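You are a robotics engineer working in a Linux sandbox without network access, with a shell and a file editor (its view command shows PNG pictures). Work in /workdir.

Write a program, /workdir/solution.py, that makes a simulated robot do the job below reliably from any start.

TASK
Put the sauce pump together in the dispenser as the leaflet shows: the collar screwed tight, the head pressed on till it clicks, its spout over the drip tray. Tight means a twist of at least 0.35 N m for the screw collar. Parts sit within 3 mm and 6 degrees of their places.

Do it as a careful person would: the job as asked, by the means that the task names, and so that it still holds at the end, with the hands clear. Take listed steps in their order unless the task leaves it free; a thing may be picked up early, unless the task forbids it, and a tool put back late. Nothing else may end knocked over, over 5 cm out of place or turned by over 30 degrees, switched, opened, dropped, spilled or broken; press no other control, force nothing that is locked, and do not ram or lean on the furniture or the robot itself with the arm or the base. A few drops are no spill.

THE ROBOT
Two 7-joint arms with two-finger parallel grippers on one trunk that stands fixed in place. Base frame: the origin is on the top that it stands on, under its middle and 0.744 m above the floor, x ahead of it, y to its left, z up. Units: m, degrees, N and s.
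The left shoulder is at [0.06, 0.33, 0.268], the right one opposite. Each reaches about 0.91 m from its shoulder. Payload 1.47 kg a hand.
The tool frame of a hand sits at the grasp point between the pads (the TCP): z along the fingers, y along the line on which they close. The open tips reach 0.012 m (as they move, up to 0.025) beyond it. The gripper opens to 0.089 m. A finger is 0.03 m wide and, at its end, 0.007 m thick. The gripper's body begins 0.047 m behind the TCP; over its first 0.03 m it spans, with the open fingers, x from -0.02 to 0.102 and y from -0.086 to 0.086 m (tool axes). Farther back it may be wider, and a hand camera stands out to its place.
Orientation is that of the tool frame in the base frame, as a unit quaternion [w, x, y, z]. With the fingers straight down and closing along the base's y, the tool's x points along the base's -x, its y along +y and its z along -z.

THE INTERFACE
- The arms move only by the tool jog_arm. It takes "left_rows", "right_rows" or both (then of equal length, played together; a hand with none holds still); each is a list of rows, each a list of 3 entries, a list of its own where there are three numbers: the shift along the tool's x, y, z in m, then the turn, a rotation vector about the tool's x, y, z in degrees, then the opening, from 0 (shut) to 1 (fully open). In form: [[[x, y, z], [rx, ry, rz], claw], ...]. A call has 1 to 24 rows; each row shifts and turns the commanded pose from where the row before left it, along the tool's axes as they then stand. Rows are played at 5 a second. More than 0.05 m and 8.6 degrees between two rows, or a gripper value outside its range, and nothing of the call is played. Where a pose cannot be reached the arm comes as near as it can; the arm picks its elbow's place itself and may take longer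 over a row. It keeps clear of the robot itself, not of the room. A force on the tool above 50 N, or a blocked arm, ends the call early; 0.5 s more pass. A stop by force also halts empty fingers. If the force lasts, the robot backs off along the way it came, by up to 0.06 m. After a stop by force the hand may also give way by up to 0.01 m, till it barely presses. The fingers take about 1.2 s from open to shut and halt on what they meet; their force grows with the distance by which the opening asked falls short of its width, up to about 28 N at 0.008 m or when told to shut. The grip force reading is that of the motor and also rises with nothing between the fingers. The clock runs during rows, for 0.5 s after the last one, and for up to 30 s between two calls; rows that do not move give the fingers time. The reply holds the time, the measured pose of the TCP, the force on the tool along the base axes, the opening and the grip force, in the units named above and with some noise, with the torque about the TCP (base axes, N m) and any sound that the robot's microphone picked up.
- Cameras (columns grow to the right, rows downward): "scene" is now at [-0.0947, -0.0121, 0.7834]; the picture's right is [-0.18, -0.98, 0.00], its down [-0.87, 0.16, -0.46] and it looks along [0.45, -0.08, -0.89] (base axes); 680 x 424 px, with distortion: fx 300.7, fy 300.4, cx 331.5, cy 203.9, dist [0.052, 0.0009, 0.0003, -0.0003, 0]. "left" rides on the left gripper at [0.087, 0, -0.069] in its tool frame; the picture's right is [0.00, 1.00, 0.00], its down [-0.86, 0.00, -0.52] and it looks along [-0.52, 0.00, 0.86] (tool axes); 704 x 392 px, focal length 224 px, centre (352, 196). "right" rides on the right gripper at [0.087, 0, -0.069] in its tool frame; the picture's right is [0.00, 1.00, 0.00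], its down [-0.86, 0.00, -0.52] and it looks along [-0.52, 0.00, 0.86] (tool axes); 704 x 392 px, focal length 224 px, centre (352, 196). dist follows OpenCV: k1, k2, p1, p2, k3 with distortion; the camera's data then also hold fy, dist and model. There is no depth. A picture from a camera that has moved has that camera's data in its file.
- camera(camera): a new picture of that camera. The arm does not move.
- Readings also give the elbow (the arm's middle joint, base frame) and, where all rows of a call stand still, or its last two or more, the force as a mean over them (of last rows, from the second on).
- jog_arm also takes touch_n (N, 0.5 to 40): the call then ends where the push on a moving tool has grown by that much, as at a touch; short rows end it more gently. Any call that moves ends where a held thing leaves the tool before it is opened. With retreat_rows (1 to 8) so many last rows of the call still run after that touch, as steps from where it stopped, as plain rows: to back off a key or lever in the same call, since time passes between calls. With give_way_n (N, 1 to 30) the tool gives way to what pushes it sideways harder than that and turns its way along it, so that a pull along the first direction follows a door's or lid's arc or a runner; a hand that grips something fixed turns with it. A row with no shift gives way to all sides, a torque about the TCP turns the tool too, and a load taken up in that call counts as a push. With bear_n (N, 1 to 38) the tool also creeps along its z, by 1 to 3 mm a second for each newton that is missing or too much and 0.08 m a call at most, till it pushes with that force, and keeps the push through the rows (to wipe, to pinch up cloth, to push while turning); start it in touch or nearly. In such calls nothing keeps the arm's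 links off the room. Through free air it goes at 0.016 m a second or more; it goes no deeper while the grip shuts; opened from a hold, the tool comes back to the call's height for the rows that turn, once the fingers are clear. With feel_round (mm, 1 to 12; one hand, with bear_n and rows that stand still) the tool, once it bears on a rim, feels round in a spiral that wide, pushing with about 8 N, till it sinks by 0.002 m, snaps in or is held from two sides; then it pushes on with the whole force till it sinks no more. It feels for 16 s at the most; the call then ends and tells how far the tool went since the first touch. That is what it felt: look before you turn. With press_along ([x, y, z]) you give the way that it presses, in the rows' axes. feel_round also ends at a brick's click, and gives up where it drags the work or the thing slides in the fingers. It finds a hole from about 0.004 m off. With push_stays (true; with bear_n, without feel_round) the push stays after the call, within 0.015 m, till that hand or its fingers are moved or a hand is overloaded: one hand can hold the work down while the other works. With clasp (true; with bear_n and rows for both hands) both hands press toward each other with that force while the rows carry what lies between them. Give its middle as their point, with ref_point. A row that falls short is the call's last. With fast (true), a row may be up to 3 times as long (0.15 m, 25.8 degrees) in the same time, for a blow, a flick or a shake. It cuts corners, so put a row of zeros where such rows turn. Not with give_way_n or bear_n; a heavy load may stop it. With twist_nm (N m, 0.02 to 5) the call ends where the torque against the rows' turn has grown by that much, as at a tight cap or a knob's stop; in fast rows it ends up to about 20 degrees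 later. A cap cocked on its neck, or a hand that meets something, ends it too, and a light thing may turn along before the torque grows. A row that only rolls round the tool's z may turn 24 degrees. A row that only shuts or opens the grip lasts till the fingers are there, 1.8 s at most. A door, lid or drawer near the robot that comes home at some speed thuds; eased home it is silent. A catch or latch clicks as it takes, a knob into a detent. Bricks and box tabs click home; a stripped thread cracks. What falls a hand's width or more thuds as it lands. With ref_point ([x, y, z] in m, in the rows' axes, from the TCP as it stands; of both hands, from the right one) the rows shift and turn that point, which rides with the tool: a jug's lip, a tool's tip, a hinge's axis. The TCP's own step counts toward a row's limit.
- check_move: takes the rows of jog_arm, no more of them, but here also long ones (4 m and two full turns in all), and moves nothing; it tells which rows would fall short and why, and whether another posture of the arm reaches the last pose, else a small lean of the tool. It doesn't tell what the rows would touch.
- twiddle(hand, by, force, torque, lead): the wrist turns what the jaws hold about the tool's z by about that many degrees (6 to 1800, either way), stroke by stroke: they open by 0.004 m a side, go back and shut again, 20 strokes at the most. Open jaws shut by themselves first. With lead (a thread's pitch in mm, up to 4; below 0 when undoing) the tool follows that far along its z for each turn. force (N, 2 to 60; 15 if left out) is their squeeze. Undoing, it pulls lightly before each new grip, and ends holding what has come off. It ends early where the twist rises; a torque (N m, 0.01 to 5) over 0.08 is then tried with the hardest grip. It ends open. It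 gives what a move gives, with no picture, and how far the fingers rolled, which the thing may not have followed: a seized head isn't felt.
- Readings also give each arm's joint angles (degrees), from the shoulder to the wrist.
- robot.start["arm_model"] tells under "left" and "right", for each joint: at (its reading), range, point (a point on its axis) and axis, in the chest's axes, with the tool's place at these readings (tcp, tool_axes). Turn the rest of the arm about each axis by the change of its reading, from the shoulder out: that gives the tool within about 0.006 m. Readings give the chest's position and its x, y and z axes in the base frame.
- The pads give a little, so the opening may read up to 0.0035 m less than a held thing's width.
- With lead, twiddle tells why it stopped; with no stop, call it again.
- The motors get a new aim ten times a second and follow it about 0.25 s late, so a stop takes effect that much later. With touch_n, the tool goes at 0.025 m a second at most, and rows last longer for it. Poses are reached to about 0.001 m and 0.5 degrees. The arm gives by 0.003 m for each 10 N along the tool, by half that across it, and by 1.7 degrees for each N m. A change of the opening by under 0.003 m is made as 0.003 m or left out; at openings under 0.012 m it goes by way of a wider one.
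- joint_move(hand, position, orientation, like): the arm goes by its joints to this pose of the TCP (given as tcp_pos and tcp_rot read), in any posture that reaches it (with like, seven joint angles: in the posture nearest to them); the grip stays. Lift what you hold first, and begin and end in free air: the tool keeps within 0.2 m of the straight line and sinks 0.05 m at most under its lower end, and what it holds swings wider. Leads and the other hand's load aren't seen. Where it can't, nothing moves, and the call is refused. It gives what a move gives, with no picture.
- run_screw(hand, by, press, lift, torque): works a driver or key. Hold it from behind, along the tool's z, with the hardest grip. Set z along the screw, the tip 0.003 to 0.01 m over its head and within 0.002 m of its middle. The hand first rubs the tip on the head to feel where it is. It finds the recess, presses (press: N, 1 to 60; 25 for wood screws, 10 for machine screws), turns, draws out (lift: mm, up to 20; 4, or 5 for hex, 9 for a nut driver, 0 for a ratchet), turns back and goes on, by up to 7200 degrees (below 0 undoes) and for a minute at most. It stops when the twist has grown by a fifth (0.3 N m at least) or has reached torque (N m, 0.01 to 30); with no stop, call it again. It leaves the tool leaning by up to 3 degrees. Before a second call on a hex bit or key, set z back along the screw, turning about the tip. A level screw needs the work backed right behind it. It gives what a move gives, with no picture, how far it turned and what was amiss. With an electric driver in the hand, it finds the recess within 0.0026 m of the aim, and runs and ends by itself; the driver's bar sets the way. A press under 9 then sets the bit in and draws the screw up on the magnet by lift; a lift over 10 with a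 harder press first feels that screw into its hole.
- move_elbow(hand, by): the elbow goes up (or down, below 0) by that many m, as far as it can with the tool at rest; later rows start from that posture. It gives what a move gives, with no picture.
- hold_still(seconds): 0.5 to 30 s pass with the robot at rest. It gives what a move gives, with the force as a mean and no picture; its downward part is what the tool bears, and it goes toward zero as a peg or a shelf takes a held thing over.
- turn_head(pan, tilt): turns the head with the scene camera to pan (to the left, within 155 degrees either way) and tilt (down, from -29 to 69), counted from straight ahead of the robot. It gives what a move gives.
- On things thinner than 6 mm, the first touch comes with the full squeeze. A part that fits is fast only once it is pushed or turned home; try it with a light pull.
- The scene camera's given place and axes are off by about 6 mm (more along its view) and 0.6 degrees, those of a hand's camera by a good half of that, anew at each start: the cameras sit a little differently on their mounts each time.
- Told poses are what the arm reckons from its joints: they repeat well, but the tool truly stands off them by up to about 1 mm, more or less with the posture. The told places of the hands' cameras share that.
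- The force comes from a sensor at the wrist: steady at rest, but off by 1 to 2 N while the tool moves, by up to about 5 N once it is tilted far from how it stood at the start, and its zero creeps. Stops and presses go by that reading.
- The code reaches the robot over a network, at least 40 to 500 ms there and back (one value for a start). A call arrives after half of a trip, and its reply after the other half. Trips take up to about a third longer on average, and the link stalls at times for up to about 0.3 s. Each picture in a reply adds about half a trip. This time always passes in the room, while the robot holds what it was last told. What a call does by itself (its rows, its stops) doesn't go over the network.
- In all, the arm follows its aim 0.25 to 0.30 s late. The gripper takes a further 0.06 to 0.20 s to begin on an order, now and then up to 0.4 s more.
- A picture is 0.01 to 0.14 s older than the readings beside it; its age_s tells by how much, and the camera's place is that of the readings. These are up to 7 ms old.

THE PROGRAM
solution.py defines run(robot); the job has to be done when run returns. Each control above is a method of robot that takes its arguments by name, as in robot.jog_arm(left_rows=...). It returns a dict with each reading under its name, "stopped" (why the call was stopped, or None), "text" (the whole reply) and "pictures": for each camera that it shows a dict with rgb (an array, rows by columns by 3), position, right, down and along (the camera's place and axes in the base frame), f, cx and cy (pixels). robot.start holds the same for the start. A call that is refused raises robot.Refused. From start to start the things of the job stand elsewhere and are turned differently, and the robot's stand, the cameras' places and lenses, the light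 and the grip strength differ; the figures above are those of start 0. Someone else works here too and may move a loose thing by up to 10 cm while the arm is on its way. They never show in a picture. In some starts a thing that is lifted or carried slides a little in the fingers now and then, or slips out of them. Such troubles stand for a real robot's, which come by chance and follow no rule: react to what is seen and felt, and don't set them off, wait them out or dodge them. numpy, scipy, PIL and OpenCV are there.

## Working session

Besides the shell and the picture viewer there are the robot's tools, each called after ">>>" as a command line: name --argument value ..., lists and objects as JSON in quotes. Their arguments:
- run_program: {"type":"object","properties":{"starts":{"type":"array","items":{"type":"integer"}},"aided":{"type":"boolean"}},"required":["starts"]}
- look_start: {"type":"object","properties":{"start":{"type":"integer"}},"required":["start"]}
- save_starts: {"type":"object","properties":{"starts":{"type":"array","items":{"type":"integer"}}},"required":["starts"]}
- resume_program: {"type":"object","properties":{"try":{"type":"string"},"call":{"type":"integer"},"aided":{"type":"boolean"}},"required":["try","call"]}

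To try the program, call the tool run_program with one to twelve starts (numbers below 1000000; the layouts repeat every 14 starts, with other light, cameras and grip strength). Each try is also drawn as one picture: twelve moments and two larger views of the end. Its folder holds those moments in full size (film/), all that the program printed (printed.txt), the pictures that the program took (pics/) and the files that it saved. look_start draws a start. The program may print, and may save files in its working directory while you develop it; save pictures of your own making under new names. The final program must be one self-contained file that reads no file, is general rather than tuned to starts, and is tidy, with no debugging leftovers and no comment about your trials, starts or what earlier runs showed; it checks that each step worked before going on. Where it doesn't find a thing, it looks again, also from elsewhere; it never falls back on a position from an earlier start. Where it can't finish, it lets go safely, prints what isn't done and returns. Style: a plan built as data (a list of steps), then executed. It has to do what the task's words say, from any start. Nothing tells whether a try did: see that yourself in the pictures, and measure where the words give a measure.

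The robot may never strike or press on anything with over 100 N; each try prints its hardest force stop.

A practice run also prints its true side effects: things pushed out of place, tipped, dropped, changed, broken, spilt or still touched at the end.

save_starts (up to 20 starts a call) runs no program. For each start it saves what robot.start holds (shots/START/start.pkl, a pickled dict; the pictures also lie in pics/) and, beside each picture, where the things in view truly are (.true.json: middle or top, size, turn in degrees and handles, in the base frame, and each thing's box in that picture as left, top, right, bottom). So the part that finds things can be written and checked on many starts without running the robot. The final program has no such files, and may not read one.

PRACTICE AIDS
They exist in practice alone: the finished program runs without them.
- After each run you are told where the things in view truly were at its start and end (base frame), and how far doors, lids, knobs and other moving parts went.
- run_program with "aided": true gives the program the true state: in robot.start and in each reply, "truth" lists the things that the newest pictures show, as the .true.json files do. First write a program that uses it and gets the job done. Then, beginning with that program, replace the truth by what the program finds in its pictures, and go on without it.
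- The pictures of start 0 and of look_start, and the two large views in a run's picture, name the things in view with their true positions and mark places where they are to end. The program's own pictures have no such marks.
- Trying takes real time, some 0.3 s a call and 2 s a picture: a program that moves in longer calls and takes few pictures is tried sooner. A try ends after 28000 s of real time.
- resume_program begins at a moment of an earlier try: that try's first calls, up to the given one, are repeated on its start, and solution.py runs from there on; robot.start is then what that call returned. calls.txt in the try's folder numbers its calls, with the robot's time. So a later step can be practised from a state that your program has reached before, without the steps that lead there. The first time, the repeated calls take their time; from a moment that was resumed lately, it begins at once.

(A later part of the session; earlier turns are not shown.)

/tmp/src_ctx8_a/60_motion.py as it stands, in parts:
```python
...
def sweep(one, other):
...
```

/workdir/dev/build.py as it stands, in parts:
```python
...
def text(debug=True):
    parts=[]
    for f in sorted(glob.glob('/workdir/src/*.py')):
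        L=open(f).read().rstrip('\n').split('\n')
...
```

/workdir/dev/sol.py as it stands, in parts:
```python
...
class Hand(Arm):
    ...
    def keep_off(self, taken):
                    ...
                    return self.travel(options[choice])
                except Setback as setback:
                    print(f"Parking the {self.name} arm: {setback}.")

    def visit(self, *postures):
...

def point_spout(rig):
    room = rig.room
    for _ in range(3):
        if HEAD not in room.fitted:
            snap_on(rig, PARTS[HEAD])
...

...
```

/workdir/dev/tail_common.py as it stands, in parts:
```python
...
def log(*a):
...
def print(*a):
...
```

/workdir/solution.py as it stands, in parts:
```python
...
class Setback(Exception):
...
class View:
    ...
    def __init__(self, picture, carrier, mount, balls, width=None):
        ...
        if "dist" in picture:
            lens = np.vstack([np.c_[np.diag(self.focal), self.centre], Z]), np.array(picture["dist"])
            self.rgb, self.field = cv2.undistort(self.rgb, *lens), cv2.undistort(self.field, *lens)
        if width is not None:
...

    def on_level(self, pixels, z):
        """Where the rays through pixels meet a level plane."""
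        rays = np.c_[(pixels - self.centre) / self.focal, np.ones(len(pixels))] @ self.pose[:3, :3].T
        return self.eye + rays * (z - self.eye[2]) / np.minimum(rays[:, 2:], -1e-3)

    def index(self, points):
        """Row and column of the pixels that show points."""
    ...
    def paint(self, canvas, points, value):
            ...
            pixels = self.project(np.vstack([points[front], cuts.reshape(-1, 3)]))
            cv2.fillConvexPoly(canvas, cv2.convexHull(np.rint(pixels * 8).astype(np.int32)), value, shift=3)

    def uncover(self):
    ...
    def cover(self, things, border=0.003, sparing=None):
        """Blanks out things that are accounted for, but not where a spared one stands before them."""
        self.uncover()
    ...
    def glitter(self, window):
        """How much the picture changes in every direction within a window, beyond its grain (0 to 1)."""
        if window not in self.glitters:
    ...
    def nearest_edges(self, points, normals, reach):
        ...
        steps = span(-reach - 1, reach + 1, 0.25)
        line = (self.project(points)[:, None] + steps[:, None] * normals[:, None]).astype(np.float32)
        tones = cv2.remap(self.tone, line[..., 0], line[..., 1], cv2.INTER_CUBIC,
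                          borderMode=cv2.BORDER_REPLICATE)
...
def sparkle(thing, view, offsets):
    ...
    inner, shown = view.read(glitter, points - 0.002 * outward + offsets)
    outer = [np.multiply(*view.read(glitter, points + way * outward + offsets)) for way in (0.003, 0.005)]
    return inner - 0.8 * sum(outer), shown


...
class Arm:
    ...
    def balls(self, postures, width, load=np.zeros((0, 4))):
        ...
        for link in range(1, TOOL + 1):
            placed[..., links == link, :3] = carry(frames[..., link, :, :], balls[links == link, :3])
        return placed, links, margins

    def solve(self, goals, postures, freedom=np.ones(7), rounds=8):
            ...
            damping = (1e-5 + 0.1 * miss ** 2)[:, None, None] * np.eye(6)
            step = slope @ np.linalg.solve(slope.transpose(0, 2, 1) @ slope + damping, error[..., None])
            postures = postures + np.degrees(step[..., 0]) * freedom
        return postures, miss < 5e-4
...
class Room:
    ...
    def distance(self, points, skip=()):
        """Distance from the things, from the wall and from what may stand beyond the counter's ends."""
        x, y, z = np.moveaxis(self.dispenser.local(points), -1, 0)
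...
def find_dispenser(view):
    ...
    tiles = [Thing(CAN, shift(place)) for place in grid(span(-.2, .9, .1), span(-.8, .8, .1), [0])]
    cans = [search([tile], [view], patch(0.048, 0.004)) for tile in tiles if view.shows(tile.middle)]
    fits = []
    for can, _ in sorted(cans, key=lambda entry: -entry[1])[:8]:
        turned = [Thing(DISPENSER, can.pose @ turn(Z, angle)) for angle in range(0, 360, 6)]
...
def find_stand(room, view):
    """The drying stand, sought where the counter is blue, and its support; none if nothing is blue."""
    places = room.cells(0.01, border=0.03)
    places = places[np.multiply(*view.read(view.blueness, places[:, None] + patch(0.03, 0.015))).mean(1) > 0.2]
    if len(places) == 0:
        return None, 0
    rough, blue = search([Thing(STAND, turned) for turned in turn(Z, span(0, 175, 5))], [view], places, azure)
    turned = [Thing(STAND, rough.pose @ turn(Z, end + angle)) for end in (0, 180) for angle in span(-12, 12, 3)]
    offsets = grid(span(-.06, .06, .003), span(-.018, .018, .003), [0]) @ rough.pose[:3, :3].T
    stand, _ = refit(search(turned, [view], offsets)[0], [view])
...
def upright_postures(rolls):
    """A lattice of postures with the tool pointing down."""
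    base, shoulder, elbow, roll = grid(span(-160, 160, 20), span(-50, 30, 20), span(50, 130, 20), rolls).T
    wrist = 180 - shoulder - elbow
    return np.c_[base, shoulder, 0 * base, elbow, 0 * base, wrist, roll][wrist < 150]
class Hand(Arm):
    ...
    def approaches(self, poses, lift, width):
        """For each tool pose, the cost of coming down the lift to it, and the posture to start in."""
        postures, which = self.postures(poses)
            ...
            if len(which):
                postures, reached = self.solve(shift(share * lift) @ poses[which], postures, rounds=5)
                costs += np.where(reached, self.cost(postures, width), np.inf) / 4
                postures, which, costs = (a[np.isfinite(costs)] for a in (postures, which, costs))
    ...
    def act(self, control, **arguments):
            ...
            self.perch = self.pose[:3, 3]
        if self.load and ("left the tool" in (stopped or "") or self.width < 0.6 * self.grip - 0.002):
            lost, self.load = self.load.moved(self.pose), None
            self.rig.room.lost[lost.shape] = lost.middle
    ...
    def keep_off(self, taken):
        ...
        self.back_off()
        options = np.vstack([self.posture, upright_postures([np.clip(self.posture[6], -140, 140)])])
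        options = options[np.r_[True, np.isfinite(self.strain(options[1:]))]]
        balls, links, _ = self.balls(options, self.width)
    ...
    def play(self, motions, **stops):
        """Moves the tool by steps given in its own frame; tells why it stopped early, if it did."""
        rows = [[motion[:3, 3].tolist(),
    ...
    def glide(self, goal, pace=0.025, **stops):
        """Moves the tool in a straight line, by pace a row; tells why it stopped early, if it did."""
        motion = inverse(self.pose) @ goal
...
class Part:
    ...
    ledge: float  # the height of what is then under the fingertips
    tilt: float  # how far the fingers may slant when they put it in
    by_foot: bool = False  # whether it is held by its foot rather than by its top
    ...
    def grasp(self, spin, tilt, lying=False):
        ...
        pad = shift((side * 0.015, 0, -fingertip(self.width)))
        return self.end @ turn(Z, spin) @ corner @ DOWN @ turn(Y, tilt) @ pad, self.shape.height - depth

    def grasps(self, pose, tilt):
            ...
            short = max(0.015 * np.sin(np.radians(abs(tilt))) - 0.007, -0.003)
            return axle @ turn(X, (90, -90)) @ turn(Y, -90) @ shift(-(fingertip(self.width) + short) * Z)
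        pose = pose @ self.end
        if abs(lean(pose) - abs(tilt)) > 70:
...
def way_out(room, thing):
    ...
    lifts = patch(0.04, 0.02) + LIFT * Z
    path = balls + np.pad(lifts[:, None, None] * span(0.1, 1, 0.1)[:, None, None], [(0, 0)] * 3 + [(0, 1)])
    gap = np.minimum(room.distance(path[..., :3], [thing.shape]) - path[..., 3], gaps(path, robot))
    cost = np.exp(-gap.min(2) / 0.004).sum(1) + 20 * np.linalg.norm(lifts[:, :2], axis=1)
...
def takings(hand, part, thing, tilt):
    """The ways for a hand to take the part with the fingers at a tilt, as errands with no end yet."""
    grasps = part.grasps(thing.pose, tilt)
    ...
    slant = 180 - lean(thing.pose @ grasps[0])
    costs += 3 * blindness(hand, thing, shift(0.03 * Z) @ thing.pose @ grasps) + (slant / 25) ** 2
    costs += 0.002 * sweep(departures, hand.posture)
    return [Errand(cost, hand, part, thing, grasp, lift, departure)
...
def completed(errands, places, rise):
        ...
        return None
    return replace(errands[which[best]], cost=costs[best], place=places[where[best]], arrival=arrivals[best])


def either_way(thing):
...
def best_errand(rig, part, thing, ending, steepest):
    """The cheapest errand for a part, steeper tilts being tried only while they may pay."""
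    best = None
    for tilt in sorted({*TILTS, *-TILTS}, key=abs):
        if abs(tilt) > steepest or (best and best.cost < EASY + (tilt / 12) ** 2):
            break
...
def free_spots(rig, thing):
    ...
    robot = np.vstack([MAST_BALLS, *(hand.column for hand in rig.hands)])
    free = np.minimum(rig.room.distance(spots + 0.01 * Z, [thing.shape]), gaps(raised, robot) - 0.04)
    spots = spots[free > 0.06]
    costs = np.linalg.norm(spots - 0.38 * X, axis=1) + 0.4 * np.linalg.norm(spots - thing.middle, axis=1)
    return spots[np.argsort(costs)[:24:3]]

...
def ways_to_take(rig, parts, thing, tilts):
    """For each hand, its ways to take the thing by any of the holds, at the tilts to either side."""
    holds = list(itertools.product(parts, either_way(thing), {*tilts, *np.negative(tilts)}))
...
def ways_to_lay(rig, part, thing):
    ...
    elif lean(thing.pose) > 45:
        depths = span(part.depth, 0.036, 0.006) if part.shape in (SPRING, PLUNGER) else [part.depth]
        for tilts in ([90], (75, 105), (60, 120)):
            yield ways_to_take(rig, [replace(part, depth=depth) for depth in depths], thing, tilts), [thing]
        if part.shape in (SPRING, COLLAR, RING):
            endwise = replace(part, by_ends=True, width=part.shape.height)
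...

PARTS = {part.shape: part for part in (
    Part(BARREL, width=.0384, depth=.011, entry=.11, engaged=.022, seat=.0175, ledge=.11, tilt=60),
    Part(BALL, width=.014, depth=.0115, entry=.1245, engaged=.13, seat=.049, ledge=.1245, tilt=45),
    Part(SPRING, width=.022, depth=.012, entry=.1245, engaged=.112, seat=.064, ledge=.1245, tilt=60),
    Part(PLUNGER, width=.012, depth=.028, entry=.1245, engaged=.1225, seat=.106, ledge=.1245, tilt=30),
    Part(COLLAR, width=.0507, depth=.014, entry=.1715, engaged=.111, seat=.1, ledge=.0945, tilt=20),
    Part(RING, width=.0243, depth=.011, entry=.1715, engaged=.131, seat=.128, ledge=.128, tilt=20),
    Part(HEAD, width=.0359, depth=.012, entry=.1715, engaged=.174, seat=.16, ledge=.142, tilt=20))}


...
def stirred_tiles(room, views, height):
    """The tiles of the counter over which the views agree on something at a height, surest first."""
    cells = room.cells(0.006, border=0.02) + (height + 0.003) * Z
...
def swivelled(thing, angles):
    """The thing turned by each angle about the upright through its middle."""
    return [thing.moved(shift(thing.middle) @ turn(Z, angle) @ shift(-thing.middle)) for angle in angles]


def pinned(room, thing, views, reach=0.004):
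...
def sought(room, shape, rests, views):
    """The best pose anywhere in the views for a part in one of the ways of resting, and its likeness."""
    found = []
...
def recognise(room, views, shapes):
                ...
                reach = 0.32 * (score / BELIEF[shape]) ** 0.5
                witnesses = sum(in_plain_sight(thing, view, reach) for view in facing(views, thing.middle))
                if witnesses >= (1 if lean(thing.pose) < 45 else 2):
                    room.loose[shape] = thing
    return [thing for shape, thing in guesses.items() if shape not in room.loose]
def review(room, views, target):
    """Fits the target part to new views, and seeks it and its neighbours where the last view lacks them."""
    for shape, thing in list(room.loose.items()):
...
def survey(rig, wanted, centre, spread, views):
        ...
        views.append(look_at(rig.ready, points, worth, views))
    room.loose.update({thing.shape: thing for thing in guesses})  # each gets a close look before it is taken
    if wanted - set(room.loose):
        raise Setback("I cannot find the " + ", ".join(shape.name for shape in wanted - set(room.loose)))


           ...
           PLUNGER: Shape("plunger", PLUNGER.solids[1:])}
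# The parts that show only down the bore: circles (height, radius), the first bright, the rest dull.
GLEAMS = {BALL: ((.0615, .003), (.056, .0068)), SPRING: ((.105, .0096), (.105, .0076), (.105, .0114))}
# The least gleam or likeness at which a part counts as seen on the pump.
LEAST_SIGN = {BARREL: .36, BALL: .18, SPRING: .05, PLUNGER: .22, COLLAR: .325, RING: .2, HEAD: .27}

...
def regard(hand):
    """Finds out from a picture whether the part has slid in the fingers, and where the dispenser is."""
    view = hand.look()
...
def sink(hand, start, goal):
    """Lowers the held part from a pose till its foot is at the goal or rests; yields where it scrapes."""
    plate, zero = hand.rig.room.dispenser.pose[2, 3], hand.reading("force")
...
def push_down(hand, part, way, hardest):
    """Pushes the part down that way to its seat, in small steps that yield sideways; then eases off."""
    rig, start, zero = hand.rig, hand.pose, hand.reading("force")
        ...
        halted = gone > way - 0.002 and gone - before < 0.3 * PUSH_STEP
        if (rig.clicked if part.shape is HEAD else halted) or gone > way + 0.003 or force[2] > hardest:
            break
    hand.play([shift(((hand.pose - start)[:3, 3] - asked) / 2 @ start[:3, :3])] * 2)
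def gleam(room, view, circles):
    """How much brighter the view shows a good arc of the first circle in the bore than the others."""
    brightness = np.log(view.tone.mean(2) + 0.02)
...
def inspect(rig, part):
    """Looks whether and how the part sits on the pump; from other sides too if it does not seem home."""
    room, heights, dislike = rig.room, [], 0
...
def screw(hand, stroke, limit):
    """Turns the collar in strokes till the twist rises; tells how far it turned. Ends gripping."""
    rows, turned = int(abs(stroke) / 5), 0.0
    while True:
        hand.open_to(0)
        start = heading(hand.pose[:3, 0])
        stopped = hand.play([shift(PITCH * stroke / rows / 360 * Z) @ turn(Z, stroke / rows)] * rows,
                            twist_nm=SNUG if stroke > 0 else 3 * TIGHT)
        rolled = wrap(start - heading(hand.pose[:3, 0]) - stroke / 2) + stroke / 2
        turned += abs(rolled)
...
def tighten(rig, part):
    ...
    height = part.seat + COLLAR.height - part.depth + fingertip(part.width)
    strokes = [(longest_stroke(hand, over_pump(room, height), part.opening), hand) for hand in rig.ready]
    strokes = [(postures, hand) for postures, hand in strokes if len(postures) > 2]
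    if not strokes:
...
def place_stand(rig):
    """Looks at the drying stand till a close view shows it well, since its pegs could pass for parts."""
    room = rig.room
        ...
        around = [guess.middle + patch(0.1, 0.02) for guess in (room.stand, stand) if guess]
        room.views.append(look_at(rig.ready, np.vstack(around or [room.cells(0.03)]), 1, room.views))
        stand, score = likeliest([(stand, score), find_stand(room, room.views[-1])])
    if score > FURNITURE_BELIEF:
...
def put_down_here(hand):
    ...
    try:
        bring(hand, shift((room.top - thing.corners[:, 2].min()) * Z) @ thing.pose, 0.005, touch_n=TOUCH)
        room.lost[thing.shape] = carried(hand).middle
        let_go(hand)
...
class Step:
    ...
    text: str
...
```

```bash
cd /workdir && python dev/build.py final && cp solution.py /tmp/before_fmt.py && cat > /tmp/fmt.py <<'E'
import glob
R=[
# vision
('''            lens = np.vstack([np.c_[np.diag(self.focal), self.centre], Z]), np.array(picture["dist"])
''','''            lens = (np.vstack([np.c_[np.diag(self.focal), self.centre], Z]),
                    np.array(picture["dist"]))
'''),
('''    def on_level(self, pixels, z):
        """Where the rays through pixels meet a level plane."""
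        rays = np.c_[(pixels - self.centre) / self.focal, np.ones(len(pixels))] @ self.pose[:3, :3].T
        return self.eye + rays * (z - self.eye[2]) / np.minimum(rays[:, 2:], -1e-3)

''',''),
('''            cv2.fillConvexPoly(canvas, cv2.convexHull(np.rint(pixels * 8).astype(np.int32)), value, shift=3)
''','''            hull = cv2.convexHull(np.rint(pixels * 8).astype(np.int32))
            cv2.fillConvexPoly(canvas, hull, value, shift=3)
'''),
('"""Blanks out things that are accounted for, but not where a spared one stands before them."""','"""Blanks out things that are accounted for, except where a spared one is before them."""'),
('"""How much the picture changes in every direction within a window, beyond its grain (0 to 1)."""','"""How much the picture changes every way within a window, beyond its grain (0 to 1)."""'),
('''        line = (self.project(points)[:, None] + steps[:, None] * normals[:, None]).astype(np.float32)
''','''        line = np.float32(self.project(points)[:, None] + steps[:, None] * normals[:, None])
'''),
('''    outer = [np.multiply(*view.read(glitter, points + way * outward + offsets)) for way in (0.003, 0.005)]
''','''    outer = [np.multiply(*view.read(glitter, points + way * outward + offsets))
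             for way in (0.003, 0.005)]
'''),
# body
('''                placed[..., links == link, :3] = carry(frames[..., link, :, :], balls[links == link, :3])
'''[4:],'''            own = links == link
            placed[..., own, :3] = carry(frames[..., link, :, :], balls[own, :3])
'''),
('''            step = slope @ np.linalg.solve(slope.transpose(0, 2, 1) @ slope + damping, error[..., None])
''','''            square = slope.transpose(0, 2, 1) @ slope
            step = slope @ np.linalg.solve(square + damping, error[..., None])
'''),
# room
('''"""Distance from the things, from the wall and from what may stand beyond the counter's ends."""''','''"""Distance from the things, the wall and what may stand beyond the counter's ends."""'''),
('''    cans = [search([tile], [view], patch(0.048, 0.004)) for tile in tiles if view.shows(tile.middle)]
''','''    cans = [search([tile], [view], patch(0.048, 0.004))
            for tile in tiles if view.shows(tile.middle)]
'''),
('''    """The drying stand, sought where the counter is blue, and its support; none if nothing is blue."""
    places = room.cells(0.01, border=0.03)
    places = places[np.multiply(*view.read(view.blueness, places[:, None] + patch(0.03, 0.015))).mean(1) > 0.2]
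''','''    """The drying stand, sought where the counter is blue, and its support; or none."""
    places = room.cells(0.01, border=0.03)
    around = places[:, None] + patch(0.03, 0.015)
    places = places[np.multiply(*view.read(view.blueness, around)).mean(1) > 0.2]
'''),
('''    rough, blue = search([Thing(STAND, turned) for turned in turn(Z, span(0, 175, 5))], [view], places, azure)
    turned = [Thing(STAND, rough.pose @ turn(Z, end + angle)) for end in (0, 180) for angle in span(-12, 12, 3)]
''','''    turned = [Thing(STAND, pose) for pose in turn(Z, span(0, 175, 5))]
    rough, blue = search(turned, [view], places, azure)
    turned = [Thing(STAND, rough.pose @ turn(Z, end + angle))
              for end in (0, 180) for angle in span(-12, 12, 3)]
'''),
# motion
('''    base, shoulder, elbow, roll = grid(span(-160, 160, 20), span(-50, 30, 20), span(50, 130, 20), rolls).T
''','''    lattice = grid(span(-160, 160, 20), span(-50, 30, 20), span(50, 130, 20), rolls)
    base, shoulder, elbow, roll = lattice.T
'''),
('"""For each tool pose, the cost of coming down the lift to it, and the posture to start in."""','"""For each tool pose, the cost of coming down the lift to it, and the first posture."""'),
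('''                postures, reached = self.solve(shift(share * lift) @ poses[which], postures, rounds=5)
''','''                goals = shift(share * lift) @ poses[which]
                postures, reached = self.solve(goals, postures, rounds=5)
'''),
('''        if self.load and ("left the tool" in (stopped or "") or self.width < 0.6 * self.grip - 0.002):
''','''        empty = "left the tool" in (stopped or "") or self.width < 0.6 * self.grip - 0.002
        if self.load and empty:
'''),
('''        options = np.vstack([self.posture, upright_postures([np.clip(self.posture[6], -140, 140)])])
''','''        roll = np.clip(self.posture[6], -140, 140)
        options = np.vstack([self.posture, upright_postures([roll])])
'''),
('"""Moves the tool in a straight line, by pace a row; tells why it stopped early, if it did."""','"""Moves the tool straight, by pace a row; tells why it stopped early, if it did."""'),
('"""Moves the tool by steps given in its own frame; tells why it stopped early, if it did."""','"""Moves the tool by steps in its own frame; tells why it stopped early, if it did."""'),
# errands
('''        return self.end @ turn(Z, spin) @ corner @ DOWN @ turn(Y, tilt) @ pad, self.shape.height - depth
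''','''        tool = self.end @ turn(Z, spin) @ corner @ DOWN @ turn(Y, tilt) @ pad
        return tool, self.shape.height - depth
'''),
('''            return axle @ turn(X, (90, -90)) @ turn(Y, -90) @ shift(-(fingertip(self.width) + short) * Z)
''','''            back = shift(-(fingertip(self.width) + short) * Z)
            return axle @ turn(X, (90, -90)) @ turn(Y, -90) @ back
'''),
('''    path = balls + np.pad(lifts[:, None, None] * span(0.1, 1, 0.1)[:, None, None], [(0, 0)] * 3 + [(0, 1)])
''','''    stages = lifts[:, None, None] * span(0.1, 1, 0.1)[:, None, None]
    path = balls + np.pad(stages, [(0, 0)] * 3 + [(0, 1)])
'''),
('''    costs += 3 * blindness(hand, thing, shift(0.03 * Z) @ thing.pose @ grasps) + (slant / 25) ** 2
''','''    costs += 3 * blindness(hand, thing, shift(0.03 * Z) @ thing.pose @ grasps) + (slant / 25) ** 2
'''),
('"""The ways for a hand to take the part with the fingers at a tilt, as errands with no end yet."""','"""A hand\'s ways to take the part with the fingers at a tilt, as errands with no end yet."""'),
('''    return replace(errands[which[best]], cost=costs[best], place=places[where[best]], arrival=arrivals[best])
''','''    return replace(errands[which[best]], cost=costs[best], place=places[where[best]],
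                   arrival=arrivals[best])
'''),
('''    free = np.minimum(rig.room.distance(spots + 0.01 * Z, [thing.shape]), gaps(raised, robot) - 0.04)
    spots = spots[free > 0.06]
    costs = np.linalg.norm(spots - 0.38 * X, axis=1) + 0.4 * np.linalg.norm(spots - thing.middle, axis=1)
''','''    free = rig.room.distance(spots + 0.01 * Z, [thing.shape])
    spots = spots[(free > 0.06) & (gaps(raised, robot) > 0.1)]
    costs = np.linalg.norm(spots - 0.38 * X, axis=1)
    costs += 0.4 * np.linalg.norm(spots - thing.middle, axis=1)
'''),
('"""For each hand, its ways to take the thing by any of the holds, at the tilts to either side."""','"""For each hand, its ways to take the thing by any of the holds, tilted to either side."""'),
('''        depths = span(part.depth, 0.036, 0.006) if part.shape in (SPRING, PLUNGER) else [part.depth]
        for tilts in ([90], (75, 105), (60, 120)):
            yield ways_to_take(rig, [replace(part, depth=depth) for depth in depths], thing, tilts), [thing]
''','''        deepest = 0.036 if part.shape in (SPRING, PLUNGER) else part.depth
        holds = [replace(part, depth=depth) for depth in span(part.depth, deepest, 0.006)]
        for tilts in ([90], (75, 105), (60, 120)):
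            yield ways_to_take(rig, holds, thing, tilts), [thing]
'''),
('''        best = None
        for spot, rest, angle in itertools.product(free_spots(rig, thing), rests, range(0, 360, 72)):
''','''        best, spots = None, free_spots(rig, thing)
        for spot, rest, angle in itertools.product(spots, rests, range(0, 360, 72)):
'''),
('''PARTS = {part.shape: part for part in (
    Part(BARREL, width=.0384, depth=.011, entry=.11, engaged=.022, seat=.0175, ledge=.11, tilt=60),
    Part(BALL, width=.014, depth=.0115, entry=.1245, engaged=.13, seat=.049, ledge=.1245, tilt=45),
    Part(SPRING, width=.022, depth=.012, entry=.1245, engaged=.112, seat=.064, ledge=.1245, tilt=60),
    Part(PLUNGER, width=.012, depth=.028, entry=.1245, engaged=.1225, seat=.106, ledge=.1245, tilt=30),
    Part(COLLAR, width=.0507, depth=.014, entry=.1715, engaged=.111, seat=.1, ledge=.0945, tilt=20),
    Part(RING, width=.0243, depth=.011, entry=.1715, engaged=.131, seat=.128, ledge=.128, tilt=20),
    Part(HEAD, width=.0359, depth=.012, entry=.1715, engaged=.174, seat=.16, ledge=.142, tilt=20))}
''','''LID, NECK, RIM, STEM = .0945, .11, .1245, .1715  # the tops of can, neck, barrel and plunger
PARTS = {part.shape: part for part in (
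    Part(BARREL, width=.0384, depth=.011, entry=NECK, engaged=.022, seat=.0175, ledge=NECK),
    Part(BALL, width=.014, depth=.0115, entry=RIM, engaged=.13, seat=.049, ledge=RIM, tilt=45),
    Part(SPRING, width=.022, depth=.012, entry=RIM, engaged=.112, seat=.064, ledge=RIM),
    Part(PLUNGER, width=.012, depth=.028, entry=RIM, engaged=.1225, seat=.106, ledge=RIM, tilt=30),
    Part(COLLAR, width=.0507, depth=.014, entry=STEM, engaged=.111, seat=.1, ledge=LID, tilt=20),
    Part(RING, width=.0243, depth=.011, entry=STEM, engaged=.131, seat=.128, ledge=.128, tilt=20),
    Part(HEAD, width=.0359, depth=.012, entry=STEM, engaged=.174, seat=.16, ledge=.142, tilt=20))}
'''),
('    tilt: float  # how far the fingers may slant when they put it in','    tilt: float = 60  # how far the fingers may slant when they put it in'),
# finding
('"""The tiles of the counter over which the views agree on something at a height, surest first."""','"""The counter\'s tiles over which the views agree on something at a height, surest first."""'),
('''    return [thing.moved(shift(thing.middle) @ turn(Z, angle) @ shift(-thing.middle)) for angle in angles]
''','''    return [thing.moved(shift(thing.middle) @ turn(Z, angle) @ shift(-thing.middle))
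            for angle in angles]
'''),
('"""The best pose anywhere in the views for a part in one of the ways of resting, and its likeness."""','"""The best pose in the views for a part in one of the ways of resting, and its likeness."""'),
('''                witnesses = sum(in_plain_sight(thing, view, reach) for view in facing(views, thing.middle))
''','''                witnesses = sum(in_plain_sight(thing, view, reach)
                                for view in facing(views, thing.middle))
'''),
('"""Fits the target part to new views, and seeks it and its neighbours where the last view lacks them."""','"""Fits the target part to new views; seeks it and its neighbours if the last lacks them."""'),
# survey
('''    room.loose.update({thing.shape: thing for thing in guesses})  # each gets a close look before it is taken
    if wanted - set(room.loose):
        raise Setback("I cannot find the " + ", ".join(shape.name for shape in wanted - set(room.loose)))
''','''    # A guess will do for now, as each part gets a close look before it is taken.
    room.loose.update({thing.shape: thing for thing in guesses})
    missing = wanted - set(room.loose)
    if missing:
        raise Setback("I cannot find the " + ", ".join(shape.name for shape in missing))
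'''),
# pump
('# The parts that show only down the bore: circles (height, radius), the first bright, the rest dull.','# Parts that show only down the bore: circles (height, radius), the first bright, the rest dull.'),
('''GLEAMS = {BALL: ((.0615, .003), (.056, .0068)), SPRING: ((.105, .0096), (.105, .0076), (.105, .0114))}
''','''GLEAMS = {BALL: ((.0615, .003), (.056, .0068)),
          SPRING: ((.105, .0096), (.105, .0076), (.105, .0114))}
'''),
('"""Finds out from a picture whether the part has slid in the fingers, and where the dispenser is."""','"""Looks whether the part has slid in the fingers, and where the dispenser is."""'),
('"""Lowers the held part from a pose till its foot is at the goal or rests; yields where it scrapes."""','"""Lowers the held part till its foot is at the goal or rests; yields where it scrapes."""'),
('"""Pushes the part down that way to its seat, in small steps that yield sideways; then eases off."""','"""Pushes the part down that way to its seat in small steps that yield sideways; eases off."""'),
('''        if (rig.clicked if part.shape is HEAD else halted) or gone > way + 0.003 or force[2] > hardest:
''','''        home = rig.clicked if part.shape is HEAD else halted
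        if home or gone > way + 0.003 or force[2] > hardest:
'''),
('"""How much brighter the view shows a good arc of the first circle in the bore than the others."""','"""How much brighter a good arc of the first circle in the bore shows than the others."""'),
('"""Looks whether and how the part sits on the pump; from other sides too if it does not seem home."""','"""Looks whether and how the part sits on the pump; from other sides too unless it is home."""'),
('''    strokes = [(longest_stroke(hand, over_pump(room, height), part.opening), hand) for hand in rig.ready]
''','''    poses = over_pump(room, height)
    strokes = [(longest_stroke(hand, poses, part.opening), hand) for hand in rig.ready]
'''),
('''    rows, turned = int(abs(stroke) / 5), 0.0
''','''    rows, turned = int(abs(stroke) / 5), 0.0
    row = shift(PITCH * stroke / rows / 360 * Z) @ turn(Z, stroke / rows)
'''),
('''        stopped = hand.play([shift(PITCH * stroke / rows / 360 * Z) @ turn(Z, stroke / rows)] * rows,
                            twist_nm=SNUG if stroke > 0 else 3 * TIGHT)
''','''        stopped = hand.play([row] * rows, twist_nm=SNUG if stroke > 0 else 3 * TIGHT)
'''),
# plan
('''        room.views.append(look_at(rig.ready, np.vstack(around or [room.cells(0.03)]), 1, room.views))
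''','''        points = np.vstack(around) if around else room.cells(0.03)
        room.views.append(look_at(rig.ready, points, 1, room.views))
'''),
('"""Looks at the drying stand till a close view shows it well, since its pegs could pass for parts."""','"""Looks at the drying stand till a view shows it well, as its pegs could pass for parts."""'),
('''        bring(hand, shift((room.top - thing.corners[:, 2].min()) * Z) @ thing.pose, 0.005, touch_n=TOUCH)
''','''        way = room.top - thing.corners[:, 2].min()
        bring(hand, shift(way * Z) @ thing.pose, 0.005, touch_n=TOUCH)
'''),
('"""A piece of the job.  Its action checks its own result and raises Setback if that is wanting."""','"""A piece of the job.  Its action checks its result and raises Setback if that is wanting."""'),
]
files={f:open(f).read() for f in glob.glob('/workdir/src/*.py')}
for a,b in R:
    hit=[f for f,t in files.items() if a in t]
    if len(hit)!=1: print('MISS',len(hit),a[:90]); continue
    files[hit[0]]=files[hit[0]].replace(a,b)
for f,t in files.items(): open(f,'w').write(t)
E
python /tmp/fmt.py; awk 'length>100 && !/#dbg$/ {print FILENAME":"FNR":"$0}' src/*.py
```

```text
src/30_vision.py:89:            layer, outward = np.zeros_like(self.field), border * np.sign(solid.corners - solid.middle)
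src/60_motion.py:212:        cost = np.exp(-np.maximum(apart, -0.02) / 0.025).sum(1) + 0.01 * sweep(options, self.posture)
src/85_pump.py:209:    """Presses the part down to its seat with the tips of the shut fingers, and looks at it again."""
```

```bash
cd /workdir && cat > /tmp/fmt2.py <<'E'
import glob
R=[
('''            layer, outward = np.zeros_like(self.field), border * np.sign(solid.corners - solid.middle)
''','''            layer = np.zeros_like(self.field)
            outward = border * np.sign(solid.corners - solid.middle)
'''),
('''        cost = np.exp(-np.maximum(apart, -0.02) / 0.025).sum(1) + 0.01 * sweep(options, self.posture)
''','''        cost = np.exp(-np.maximum(apart, -0.02) / 0.025).sum(1)
        cost += 0.01 * sweep(options, self.posture)
'''),
('"""Presses the part down to its seat with the tips of the shut fingers, and looks at it again."""','"""Presses the part down to its seat with the tips of the shut fingers, and looks again."""'),
('''        except Setback as setback:
            print(f"Trying to {step.text}: {setback}.")
''','''        except Exception as trouble:  # foreseen or not, the hands have to be made safe
            if not isinstance(trouble, Setback): import traceback; log(">> Error", traceback.format_exc())  #dbg
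            print(f"Trying to {step.text}: {trouble}.")
'''),
('''def point_spout(rig):
    room = rig.room
''','''def point_spout(rig):
    """Sees that the spout points at the middle of the drip tray, and turns the head if not."""
    room = rig.room
'''),
]
files={f:open(f).read() for f in glob.glob('/workdir/src/*.py')}
for a,b in R:
    hit=[f for f,t in files.items() if a in t]
    if len(hit)!=1: print('MISS',len(hit),a[:90]); continue
    files[hit[0]]=files[hit[0]].replace(a,b)
for f,t in files.items(): open(f,'w').write(t)
E
python /tmp/fmt2.py; python dev/build.py main; python -c "import solution"; grep -H "slipped\|Not done" runs/0[23]*/printed.txt | cut -c1-170
```

```text
runs/022_start112/printed.txt:Not done: put the spring into the barrel; push the plunger into the barrel; set the collar on the neck; screw the collar tight; slide the po
runs/022_start113/printed.txt:Not done: put the spring into the barrel; push the plunger into the barrel; set the collar on the neck; screw the collar tight; slide the po
runs/022_start114/printed.txt:Not done: put the spring into the barrel; push the plunger into the barrel; set the collar on the neck; screw the collar tight; slide the po
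runs/022_start115/printed.txt:Not done: put the spring into the barrel; push the plunger into the barrel; set the collar on the neck; screw the collar tight; slide the po
runs/022_start117/printed.txt:Not done: put the spring into the barrel; push the plunger into the barrel; set the collar on the neck; screw the collar tight; slide the po
runs/022_start118/printed.txt:Not done: put the spring into the barrel; push the plunger into the barrel; set the collar on the neck; screw the collar tight; slide the po
runs/022_start119/printed.txt:Not done: put the spring into the barrel; push the plunger into the barrel; set the collar on the neck; screw the collar tight; slide the po
runs/023_start132/printed.txt:Not done: put the spring into the barrel; push the plunger into the barrel; set the collar on the neck; screw the collar tight; slide the po
runs/023_start134/printed.txt:Not done: put the barrel into the dispenser's neck; drop the ball into the barrel; put the spring into the barrel; push the plunger into the
runs/023_start138/printed.txt:Trying to put the barrel into the dispenser's neck: the barrel has slipped out of the fingers.
runs/023_start138/printed.txt:Not done: take the hands clear.
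runs/023_start139/printed.txt:Not done: press the head on till it clicks; point the spout over the drip tray; take the hands clear.
runs/029_start151/printed.txt:Trying to put the spring into the barrel: the spring has slipped out of the fingers.
runs/029_start151/printed.txt:Trying to put the spring into the barrel: the spring has slipped out of the fingers.
runs/029_start151/printed.txt:Not done: put the spring into the barrel; push the plunger into the barrel; set the collar on the neck; screw the collar tight; slide the po
runs/029_start152/printed.txt:Not done: put the spring into the barrel; push the plunger into the barrel; set the collar on the neck; screw the collar tight; slide the po
runs/029_start154/printed.txt:Not done: drop the ball into the barrel; put the spring into the barrel; push the plunger into the barrel; set the collar on the neck; screw
runs/029_start162/printed.txt:Trying to set the collar on the neck: the collar has slipped out of the fingers.
runs/030_start152/printed.txt:Not done: set the collar on the neck; screw the collar tight; slide the portion ring onto the stem; press the head on till it clicks; point 
runs/030_start154/printed.txt:Trying to drop the ball into the barrel: the ball has slipped out of the fingers.
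runs/030_start154/printed.txt:Not done: drop the ball into the barrel; put the spring into the barrel; push the plunger into the barrel; set the collar on the neck; screw
runs/030_start169/printed.txt:Not done: set the collar on the neck; screw the collar tight; slide the portion ring onto the stem; press the head on till it clicks; point 
runs/030_start171/printed.txt:Not done: press the head on till it clicks; point the spout over the drip tray; take the hands clear.
runs/030_start172/printed.txt:Not done: set the collar on the neck; screw the collar tight; slide the portion ring onto the stem; press the head on till it clicks; point 
runs/030_start173/printed.txt:Not done: find the dispenser; calibrate the hand cameras; find the parts; put the barrel into the dispenser's neck; drop the ball into the b
runs/033_start154/printed.txt:Trying to drop the ball into the barrel: the ball has slipped out of the fingers.
runs/033_start169/printed.txt:Trying to press the head on till it clicks: the head has slipped out of the fingers.
runs/034_start174/printed.txt:Trying to push the plunger into the barrel: the plunger has slipped out of the fingers.
runs/034_start182/printed.txt:Trying to set the collar on the neck: the collar has slipped out of the fingers.
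runs/034_start182/printed.txt:Trying to slide the portion ring onto the stem: the portion ring has slipped out of the fingers.
runs/034_start182/printed.txt:Not done: slide the portion ring onto the stem; press the head on till it clicks; point the spout over the drip tray; take the hands clear.
runs/036_start185/printed.txt:Trying to put the barrel into the dispenser's neck: the barrel has slipped out of the fingers.
```

>>> run_program --starts '[240,241,242,243,244,245,246,247,248,249,250,251]' --aided true

```text
start 240: the program ran to its end; ended at 509 s after 327 calls; force stops 0; side effects: none; picture: runs/037_start240/film.png
truly, at the start (base frame, m): pump barrel middle [0.097, -0.216, 0.05], turned 106.0 degrees; valve ball middle [0.347, -0.143, 0.006], turned 6.0 degrees; pump spring middle [0.482, -0.212, 0.017], turned -70.0 degrees; pump plunger middle [0.176, -0.286, 0.029], turned -111.0 degrees; portion ring middle [0.419, -0.384, 0.003], turned -172.0 degrees; screw collar middle [0.492, -0.337, 0.01], turned 30.0 degrees; pump head middle [0.555, -0.466, 0.011], turned -60.0 degrees; sauce pump leaflet middle [0.535, 0.056, 0.129], turned -53.0 degrees; drying stand middle [0.163, -0.062, 0.027], turned -46.0 degrees
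truly, at the end (base frame, m): pump plunger middle [0.358, -0.214, 0.138], turned -67.0 degrees; portion ring middle [0.359, -0.214, 0.134], turned -142.0 degrees; screw collar middle [0.359, -0.214, 0.113], turned -127.0 degrees; pump head middle [0.333, -0.238, 0.173], turned -46.0 degrees; sauce pump leaflet middle [0.535, 0.056, 0.129], turned -53.0 degrees
The pump is put together.

start 241: the program ran to its end; ended at 386 s after 288 calls; force stops 0; side effects: none; picture: runs/037_start241/film.png
truly, at the start (base frame, m): pump barrel middle [0.252, -0.211, 0.044], turned -60.0 degrees; pump spring middle [0.551, -0.18, 0.011], turned 118.0 degrees; pump plunger middle [0.47, -0.092, 0.023], turned -166.0 degrees; portion ring middle [0.419, -0.477, -0.003], turned -17.0 degrees; screw collar middle [0.327, -0.387, 0.004], turned 115.0 degrees; pump head middle [0.652, -0.255, 0.005], turned 124.0 degrees; sauce pump leaflet middle [0.545, 0.081, 0.123], turned -41.0 degrees; drying stand middle [0.19, -0.088, 0.021], turned -37.0 degrees
truly, at the end (base frame, m): pump barrel middle [0.407, -0.206, 0.064], turned -35.0 degrees; valve ball middle [0.407, -0.206, 0.048], turned -74.0 degrees; pump spring middle [0.407, -0.206, 0.078], turned 116.0 degrees; pump plunger middle [0.407, -0.205, 0.132], turned -172.0 degrees; portion ring middle [0.408, -0.206, 0.128], turned 36.0 degrees; screw collar middle [0.407, -0.206, 0.107], turned -18.0 degrees; pump head middle [0.387, -0.233, 0.167], turned -37.0 degrees
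The pump is put together.

start 242: the program ran to its end; ended at 462 s after 337 calls; force stops 0; side effects: none; picture: runs/037_start242/film.png
truly, at the start (base frame, m): pump barrel middle [0.281, -0.149, 0.046], turned 128.0 degrees; valve ball middle [0.396, 0.025, -0.001], turned 69.0 degrees; pump spring middle [0.419, -0.243, 0.013], turned -110.0 degrees; pump plunger middle [0.668, -0.075, 0.025], turned -165.0 degrees; portion ring middle [0.692, -0.199, -0.001], turned -39.0 degrees; screw collar middle [0.553, -0.333, 0.006], turned -47.0 degrees; pump head middle [0.684, -0.321, 0.007], turned 21.0 degrees; sauce pump leaflet middle [0.438, 0.156, 0.125], turned -5.0 degrees; drying stand middle [0.248, -0.063, 0.023], turned -11.0 degrees
truly, at the end (base frame, m): pump plunger middle [0.495, -0.074, 0.134], turned -163.0 degrees; portion ring middle [0.495, -0.074, 0.13], turned -12.0 degrees; screw collar middle [0.496, -0.074, 0.109], turned 148.0 degrees; pump head middle [0.489, -0.108, 0.169], turned -11.0 degrees; sauce pump leaflet middle [0.438, 0.156, 0.125], turned -5.0 degrees
Trying to put the barrel into the dispenser's neck: the barrel has slipped out of the fingers.
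The pump is put together.

start 243: the program ran to its end; ended at 518 s after 328 calls; force stops 0; side effects: none; picture: runs/037_start243/film.png
truly, at the start (base frame, m): pump barrel middle [0.77, 0.054, 0.049], turned -138.0 degrees; pump spring middle [0.657, 0.1, 0.017], turned 137.0 degrees; pump plunger middle [0.317, 0.311, 0.028], turned 123.0 degrees; portion ring middle [0.371, 0.109, 0.003], turned 8.0 degrees; screw collar middle [0.429, 0.353, 0.01], turned -113.0 degrees; pump head middle [0.229, 0.135, 0.01], turned -35.0 degrees; sauce pump leaflet middle [0.505, -0.102, 0.128], turned -171.0 degrees
truly, at the end (base frame, m): pump plunger middle [0.519, 0.131, 0.137], turned 92.0 degrees; portion ring middle [0.519, 0.131, 0.133], turned 7.0 degrees; screw collar middle [0.519, 0.131, 0.112], turned 43.0 degrees; pump head middle [0.512, 0.165, 0.172], turned -167.0 degrees; sauce pump leaflet middle [0.505, -0.102, 0.128], turned -171.0 degrees
The pump is put together.

start 244: the program ran to its end; ended at 558 s after 384 calls; force stops 1, the hardest at 50 N; side effects: none; picture: runs/037_start244/film.png
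truly, at the start (base frame, m): pump barrel middle [0.584, 0.22, 0.046], turned 135.0 degrees; valve ball middle [0.647, 0.403, 0.0], turned 126.0 degrees; pump spring middle [0.205, 0.223, 0.003], turned 53.0 degrees; pump plunger middle [0.12, 0.097, 0.025], turned -47.0 degrees; portion ring middle [0.359, 0.318, 0.0], turned -147.0 degrees; screw collar middle [0.06, -0.16, 0.007], turned 30.0 degrees; pump head middle [0.026, 0.133, 0.007], turned -106.0 degrees; sauce pump leaflet middle [0.573, -0.039, 0.125], turned -127.0 degrees; drying stand middle [0.523, 0.291, 0.024], turned -147.0 degrees
truly, at the end (base frame, m): pump plunger middle [0.336, 0.129, 0.134], turned -80.0 degrees; portion ring middle [0.335, 0.129, 0.131], turned -145.0 degrees; screw collar middle [0.336, 0.129, 0.11], turned -95.0 degrees; pump head middle [0.317, 0.158, 0.17], turned -147.0 degrees
Trying to put the spring into the barrel: the spring has slipped out of the fingers.
The pump is put together.

start 245: the program ran to its end; ended at 460 s after 332 calls; force stops 0; side effects: none; picture: runs/037_start245/film.png
truly, at the start (base frame, m): pump barrel middle [0.799, 0.279, 0.048], turned -146.0 degrees; valve ball middle [0.471, 0.263, 0.001], turned -62.0 degrees; pump spring middle [0.353, 0.217, 0.005], turned 163.0 degrees; pump plunger middle [0.384, 0.238, 0.027], turned 92.0 degrees; portion ring middle [0.312, 0.284, 0.001], turned 119.0 degrees; screw collar middle [0.185, 0.148, 0.008], turned -128.0 degrees; pump head middle [0.18, -0.028, 0.009], turned -109.0 degrees; sauce pump leaflet middle [0.545, -0.144, 0.127], turned -167.0 degrees; drying stand middle [0.641, 0.166, 0.025], turned -168.0 degrees
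truly, at the end (base frame, m): portion ring middle [0.409, 0.079, 0.132], turned 87.0 degrees; screw collar middle [0.409, 0.079, 0.111], turned 27.0 degrees; pump head middle [0.401, 0.112, 0.171], turned -168.0 degrees; sauce pump leaflet middle [0.545, -0.144, 0.127], turned -167.0 degrees
Trying to put the spring into the barrel: the spring is not where it was.
The pump is put together.

start 246: the program ran to its end; ended at 443 s after 283 calls; force stops 0; side effects: none; picture: runs/037_start246/film.png
truly, at the start (base frame, m): pump barrel middle [0.201, -0.155, 0.056], turned 37.0 degrees; valve ball middle [0.456, -0.175, 0.001], turned -16.0 degrees; pump spring middle [0.514, -0.263, 0.015], turned 38.0 degrees; pump plunger middle [0.822, -0.258, 0.027], turned -100.0 degrees; portion ring middle [0.627, -0.277, 0.001], turned -7.0 degrees; screw collar middle [0.753, -0.276, 0.008], turned 163.0 degrees; pump head middle [0.776, -0.119, 0.009], turned -163.0 degrees; drying stand middle [0.299, -0.165, 0.025], turned 9.0 degrees; sauce pump leaflet middle [0.707, 0.183, 0.127], turned -18.0 degrees
truly, at the end (base frame, m): pump barrel middle [0.576, -0.083, 0.068], turned 78.0 degrees; valve ball middle [0.576, -0.083, 0.053], turned 44.0 degrees; pump plunger middle [0.576, -0.083, 0.136], turned -168.0 degrees; portion ring middle [0.576, -0.082, 0.132], turned 17.0 degrees; screw collar middle [0.576, -0.082, 0.111], turned -1.0 degrees; pump head middle [0.834, -0.159, 0.009], turned -165.0 degrees; sauce pump leaflet middle [0.707, 0.183, 0.127], turned -18.0 degrees
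Trying to press the head on till it clicks: the head has moved.
Trying to press the head on till it clicks: no hand can take the head where it lies.
Trying to press the head on till it clicks: no hand can take the head where it lies.
Trying to press the head on till it clicks: no hand can take the head where it lies.
Trying to press the head on till it clicks: no hand can take the head where it lies.
Trying to press the head on till it clicks: no hand can take the head where it lies.
Trying to press the head on till it clicks: no hand can take the head where it lies.
Trying to press the head on till it clicks: no hand can take the head where it lies.
Trying to press the head on till it clicks: no hand can take the head where it lies.
Trying to press the head on till it clicks: no hand can take the head where it lies.
Not done: press the head on till it clicks; point the spout over the drip tray; take the hands clear.

start 247: the program ran to its end; ended at 493 s after 335 calls; force stops 0; side effects: none; picture: runs/037_start247/film.png
truly, at the start (base frame, m): pump barrel middle [0.306, 0.258, 0.061], turned 32.0 degrees; valve ball middle [0.366, 0.43, 0.007], turned -65.0 degrees; pump spring middle [0.451, 0.276, 0.021], turned -69.0 degrees; pump plunger middle [-0.099, -0.116, 0.032], turned -71.0 degrees; portion ring middle [0.064, 0.221, 0.007], turned -55.0 degrees; screw collar middle [0.203, 0.35, 0.014], turned 158.0 degrees; pump head middle [0.125, -0.02, 0.014], turned 31.0 degrees; sauce pump leaflet middle [0.501, 0.031, 0.132], turned -139.0 degrees; drying stand middle [0.39, 0.318, 0.031], turned -130.0 degrees
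truly, at the end (base frame, m): pump plunger middle [0.245, 0.145, 0.141], turned -130.0 degrees; portion ring middle [0.245, 0.145, 0.138], turned 112.0 degrees; screw collar middle [0.244, 0.145, 0.117], turned -42.0 degrees; pump head middle [0.22, 0.169, 0.177], turned -134.0 degrees; sauce pump leaflet middle [0.501, 0.031, 0.132], turned -139.0 degrees; drying stand middle [0.39, 0.318, 0.031], turned -130.0 degrees
Trying to screw the collar tight on the neck: the collar has moved.
Trying to slide the portion ring onto the stem: the right arm was stopped on its way: refused: it found no way there; nothing moved.
The pump is put together.

start 248: the program ran to its end; ended at 469 s after 337 calls; force stops 0; side effects: none; picture: runs/037_start248/film.png
truly, at the start (base frame, m): pump barrel middle [0.141, -0.22, 0.051], turned -19.0 degrees; valve ball middle [0.188, -0.034, 0.004], turned -7.0 degrees; pump spring middle [0.236, 0.133, 0.018], turned 12.0 degrees; pump plunger middle [0.107, -0.079, 0.03], turned 105.0 degrees; portion ring middle [0.294, -0.325, 0.004], turned 12.0 degrees; screw collar middle [0.4, -0.23, 0.011], turned 149.0 degrees; pump head middle [0.471, -0.393, 0.012], turned -32.0 degrees; sauce pump leaflet middle [0.508, 0.052, 0.13], turned -42.0 degrees
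truly, at the end (base frame, m): pump plunger middle [0.282, -0.098, 0.139], turned 127.0 degrees; portion ring middle [0.282, -0.098, 0.135], turned 18.0 degrees; screw collar middle [0.282, -0.098, 0.114], turned -31.0 degrees; pump head middle [0.255, -0.119, 0.174], turned -53.0 degrees; sauce pump leaflet middle [0.508, 0.052, 0.13], turned -42.0 degrees
Trying to screw the collar tight on the neck: the collar is not where it was.
The pump is put together.

start 249: the program ran to its end; ended at 498 s after 333 calls; force stops 0; side effects: none; picture: runs/037_start249/film.png
truly, at the start (base frame, m): pump barrel middle [0.287, 0.002, 0.047], turned -97.0 degrees; valve ball middle [0.299, -0.304, 0.001], turned -156.0 degrees; pump spring middle [0.231, 0.102, 0.015], turned -81.0 degrees; pump plunger middle [0.127, -0.08, 0.026], turned -142.0 degrees; portion ring middle [0.426, -0.388, 0.001], turned -168.0 degrees; screw collar middle [0.472, -0.226, 0.008], turned 68.0 degrees; pump head middle [0.532, -0.495, 0.008], turned 146.0 degrees; sauce pump leaflet middle [0.594, -0.027, 0.126], turned -38.0 degrees; drying stand middle [0.154, 0.019, 0.025], turned -54.0 degrees
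truly, at the end (base frame, m): portion ring middle [0.326, -0.159, 0.132], turned -134.0 degrees; screw collar middle [0.326, -0.159, 0.111], turned -113.0 degrees; pump head middle [0.298, -0.179, 0.17], turned -54.0 degrees
Trying to slide the portion ring onto the stem: the portion ring has moved.
The pump is put together.

start 250: the program ran to its end; ended at 626 s after 357 calls; force stops 0; side effects: none; picture: runs/037_start250/film.png
truly, at the start (base frame, m): pump barrel middle [0.09, -0.003, 0.048], turned -29.0 degrees; valve ball middle [0.236, -0.017, 0.001], turned -74.0 degrees; pump spring middle [-0.002, -0.201, 0.015], turned 68.0 degrees; pump plunger middle [0.047, -0.559, 0.027], turned -129.0 degrees; portion ring middle [0.233, -0.474, 0.001], turned 162.0 degrees; screw collar middle [0.259, -0.56, 0.008], turned -141.0 degrees; pump head middle [0.186, -0.68, 0.009], turned 143.0 degrees; sauce pump leaflet middle [0.393, -0.275, 0.127], turned -92.0 degrees; drying stand middle [0.172, -0.02, 0.025], turned -93.0 degrees
truly, at the end (base frame, m): pump plunger middle [0.196, -0.266, 0.136], turned -12.0 degrees; portion ring middle [0.196, -0.266, 0.132], turned -126.0 degrees; screw collar middle [0.195, -0.266, 0.111], turned 103.0 degrees; pump head middle [0.161, -0.264, 0.172], turned -93.0 degrees
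The pump is put together.

start 251: the program ran to its end; ended at 385 s after 203 calls; force stops 0; side effects: none; picture: runs/037_start251/film.png
truly, at the start (base frame, m): pump barrel middle [0.168, 0.122, 0.044], turned -39.0 degrees; valve ball middle [0.174, 0.05, -0.003], turned 60.0 degrees; pump spring middle [0.006, -0.121, 0.011], turned 86.0 degrees; pump plunger middle [0.403, -0.206, 0.023], turned 142.0 degrees; portion ring middle [0.079, -0.219, -0.003], turned -134.0 degrees; screw collar middle [0.241, -0.297, 0.004], turned 124.0 degrees; pump head middle [0.395, -0.327, 0.005], turned 16.0 degrees; sauce pump leaflet middle [0.491, 0.01, 0.123], turned -59.0 degrees
truly, at the end (base frame, m): pump spring middle [0.005, -0.067, 0.001], turned 123.0 degrees; pump plunger middle [0.403, -0.206, 0.023], turned 142.0 degrees; portion ring middle [0.079, -0.219, -0.003], turned -134.0 degrees; screw collar middle [0.241, -0.297, 0.004], turned 124.0 degrees; pump head middle [0.395, -0.327, 0.005], turned 16.0 degrees; drying stand middle [0.077, 0.07, 0.021], turned -49.0 degrees
Trying to put the barrel into the dispenser's neck: the barrel has slipped out of the fingers.
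Trying to put the spring into the barrel: the spring has slipped out of the fingers.
Trying to put the spring into the barrel: the fingers met something on their way to the spring.
Trying to put the spring into the barrel: no hand can take the spring where it lies.
Trying to put the spring into the barrel: no hand can take the spring where it lies.
Trying to put the spring into the barrel: no hand can take the spring where it lies.
Trying to put the spring into the barrel: no hand can take the spring where it lies.
Trying to put the spring into the barrel: no hand can take the spring where it lies.
Trying to put the spring into the barrel: no hand can take the spring where it lies.
Trying to put the spring into the barrel: no hand can take the spring where it lies.
Trying to put the spring into the barrel: no hand can take the spring where it lies.
Not done: put the spring into the barrel; push the plunger into the barrel; screw the collar tight on the neck; slide the portion ring onto the stem; press the head on till it clicks; point the spout over the drip tray; take the hands clear.
```

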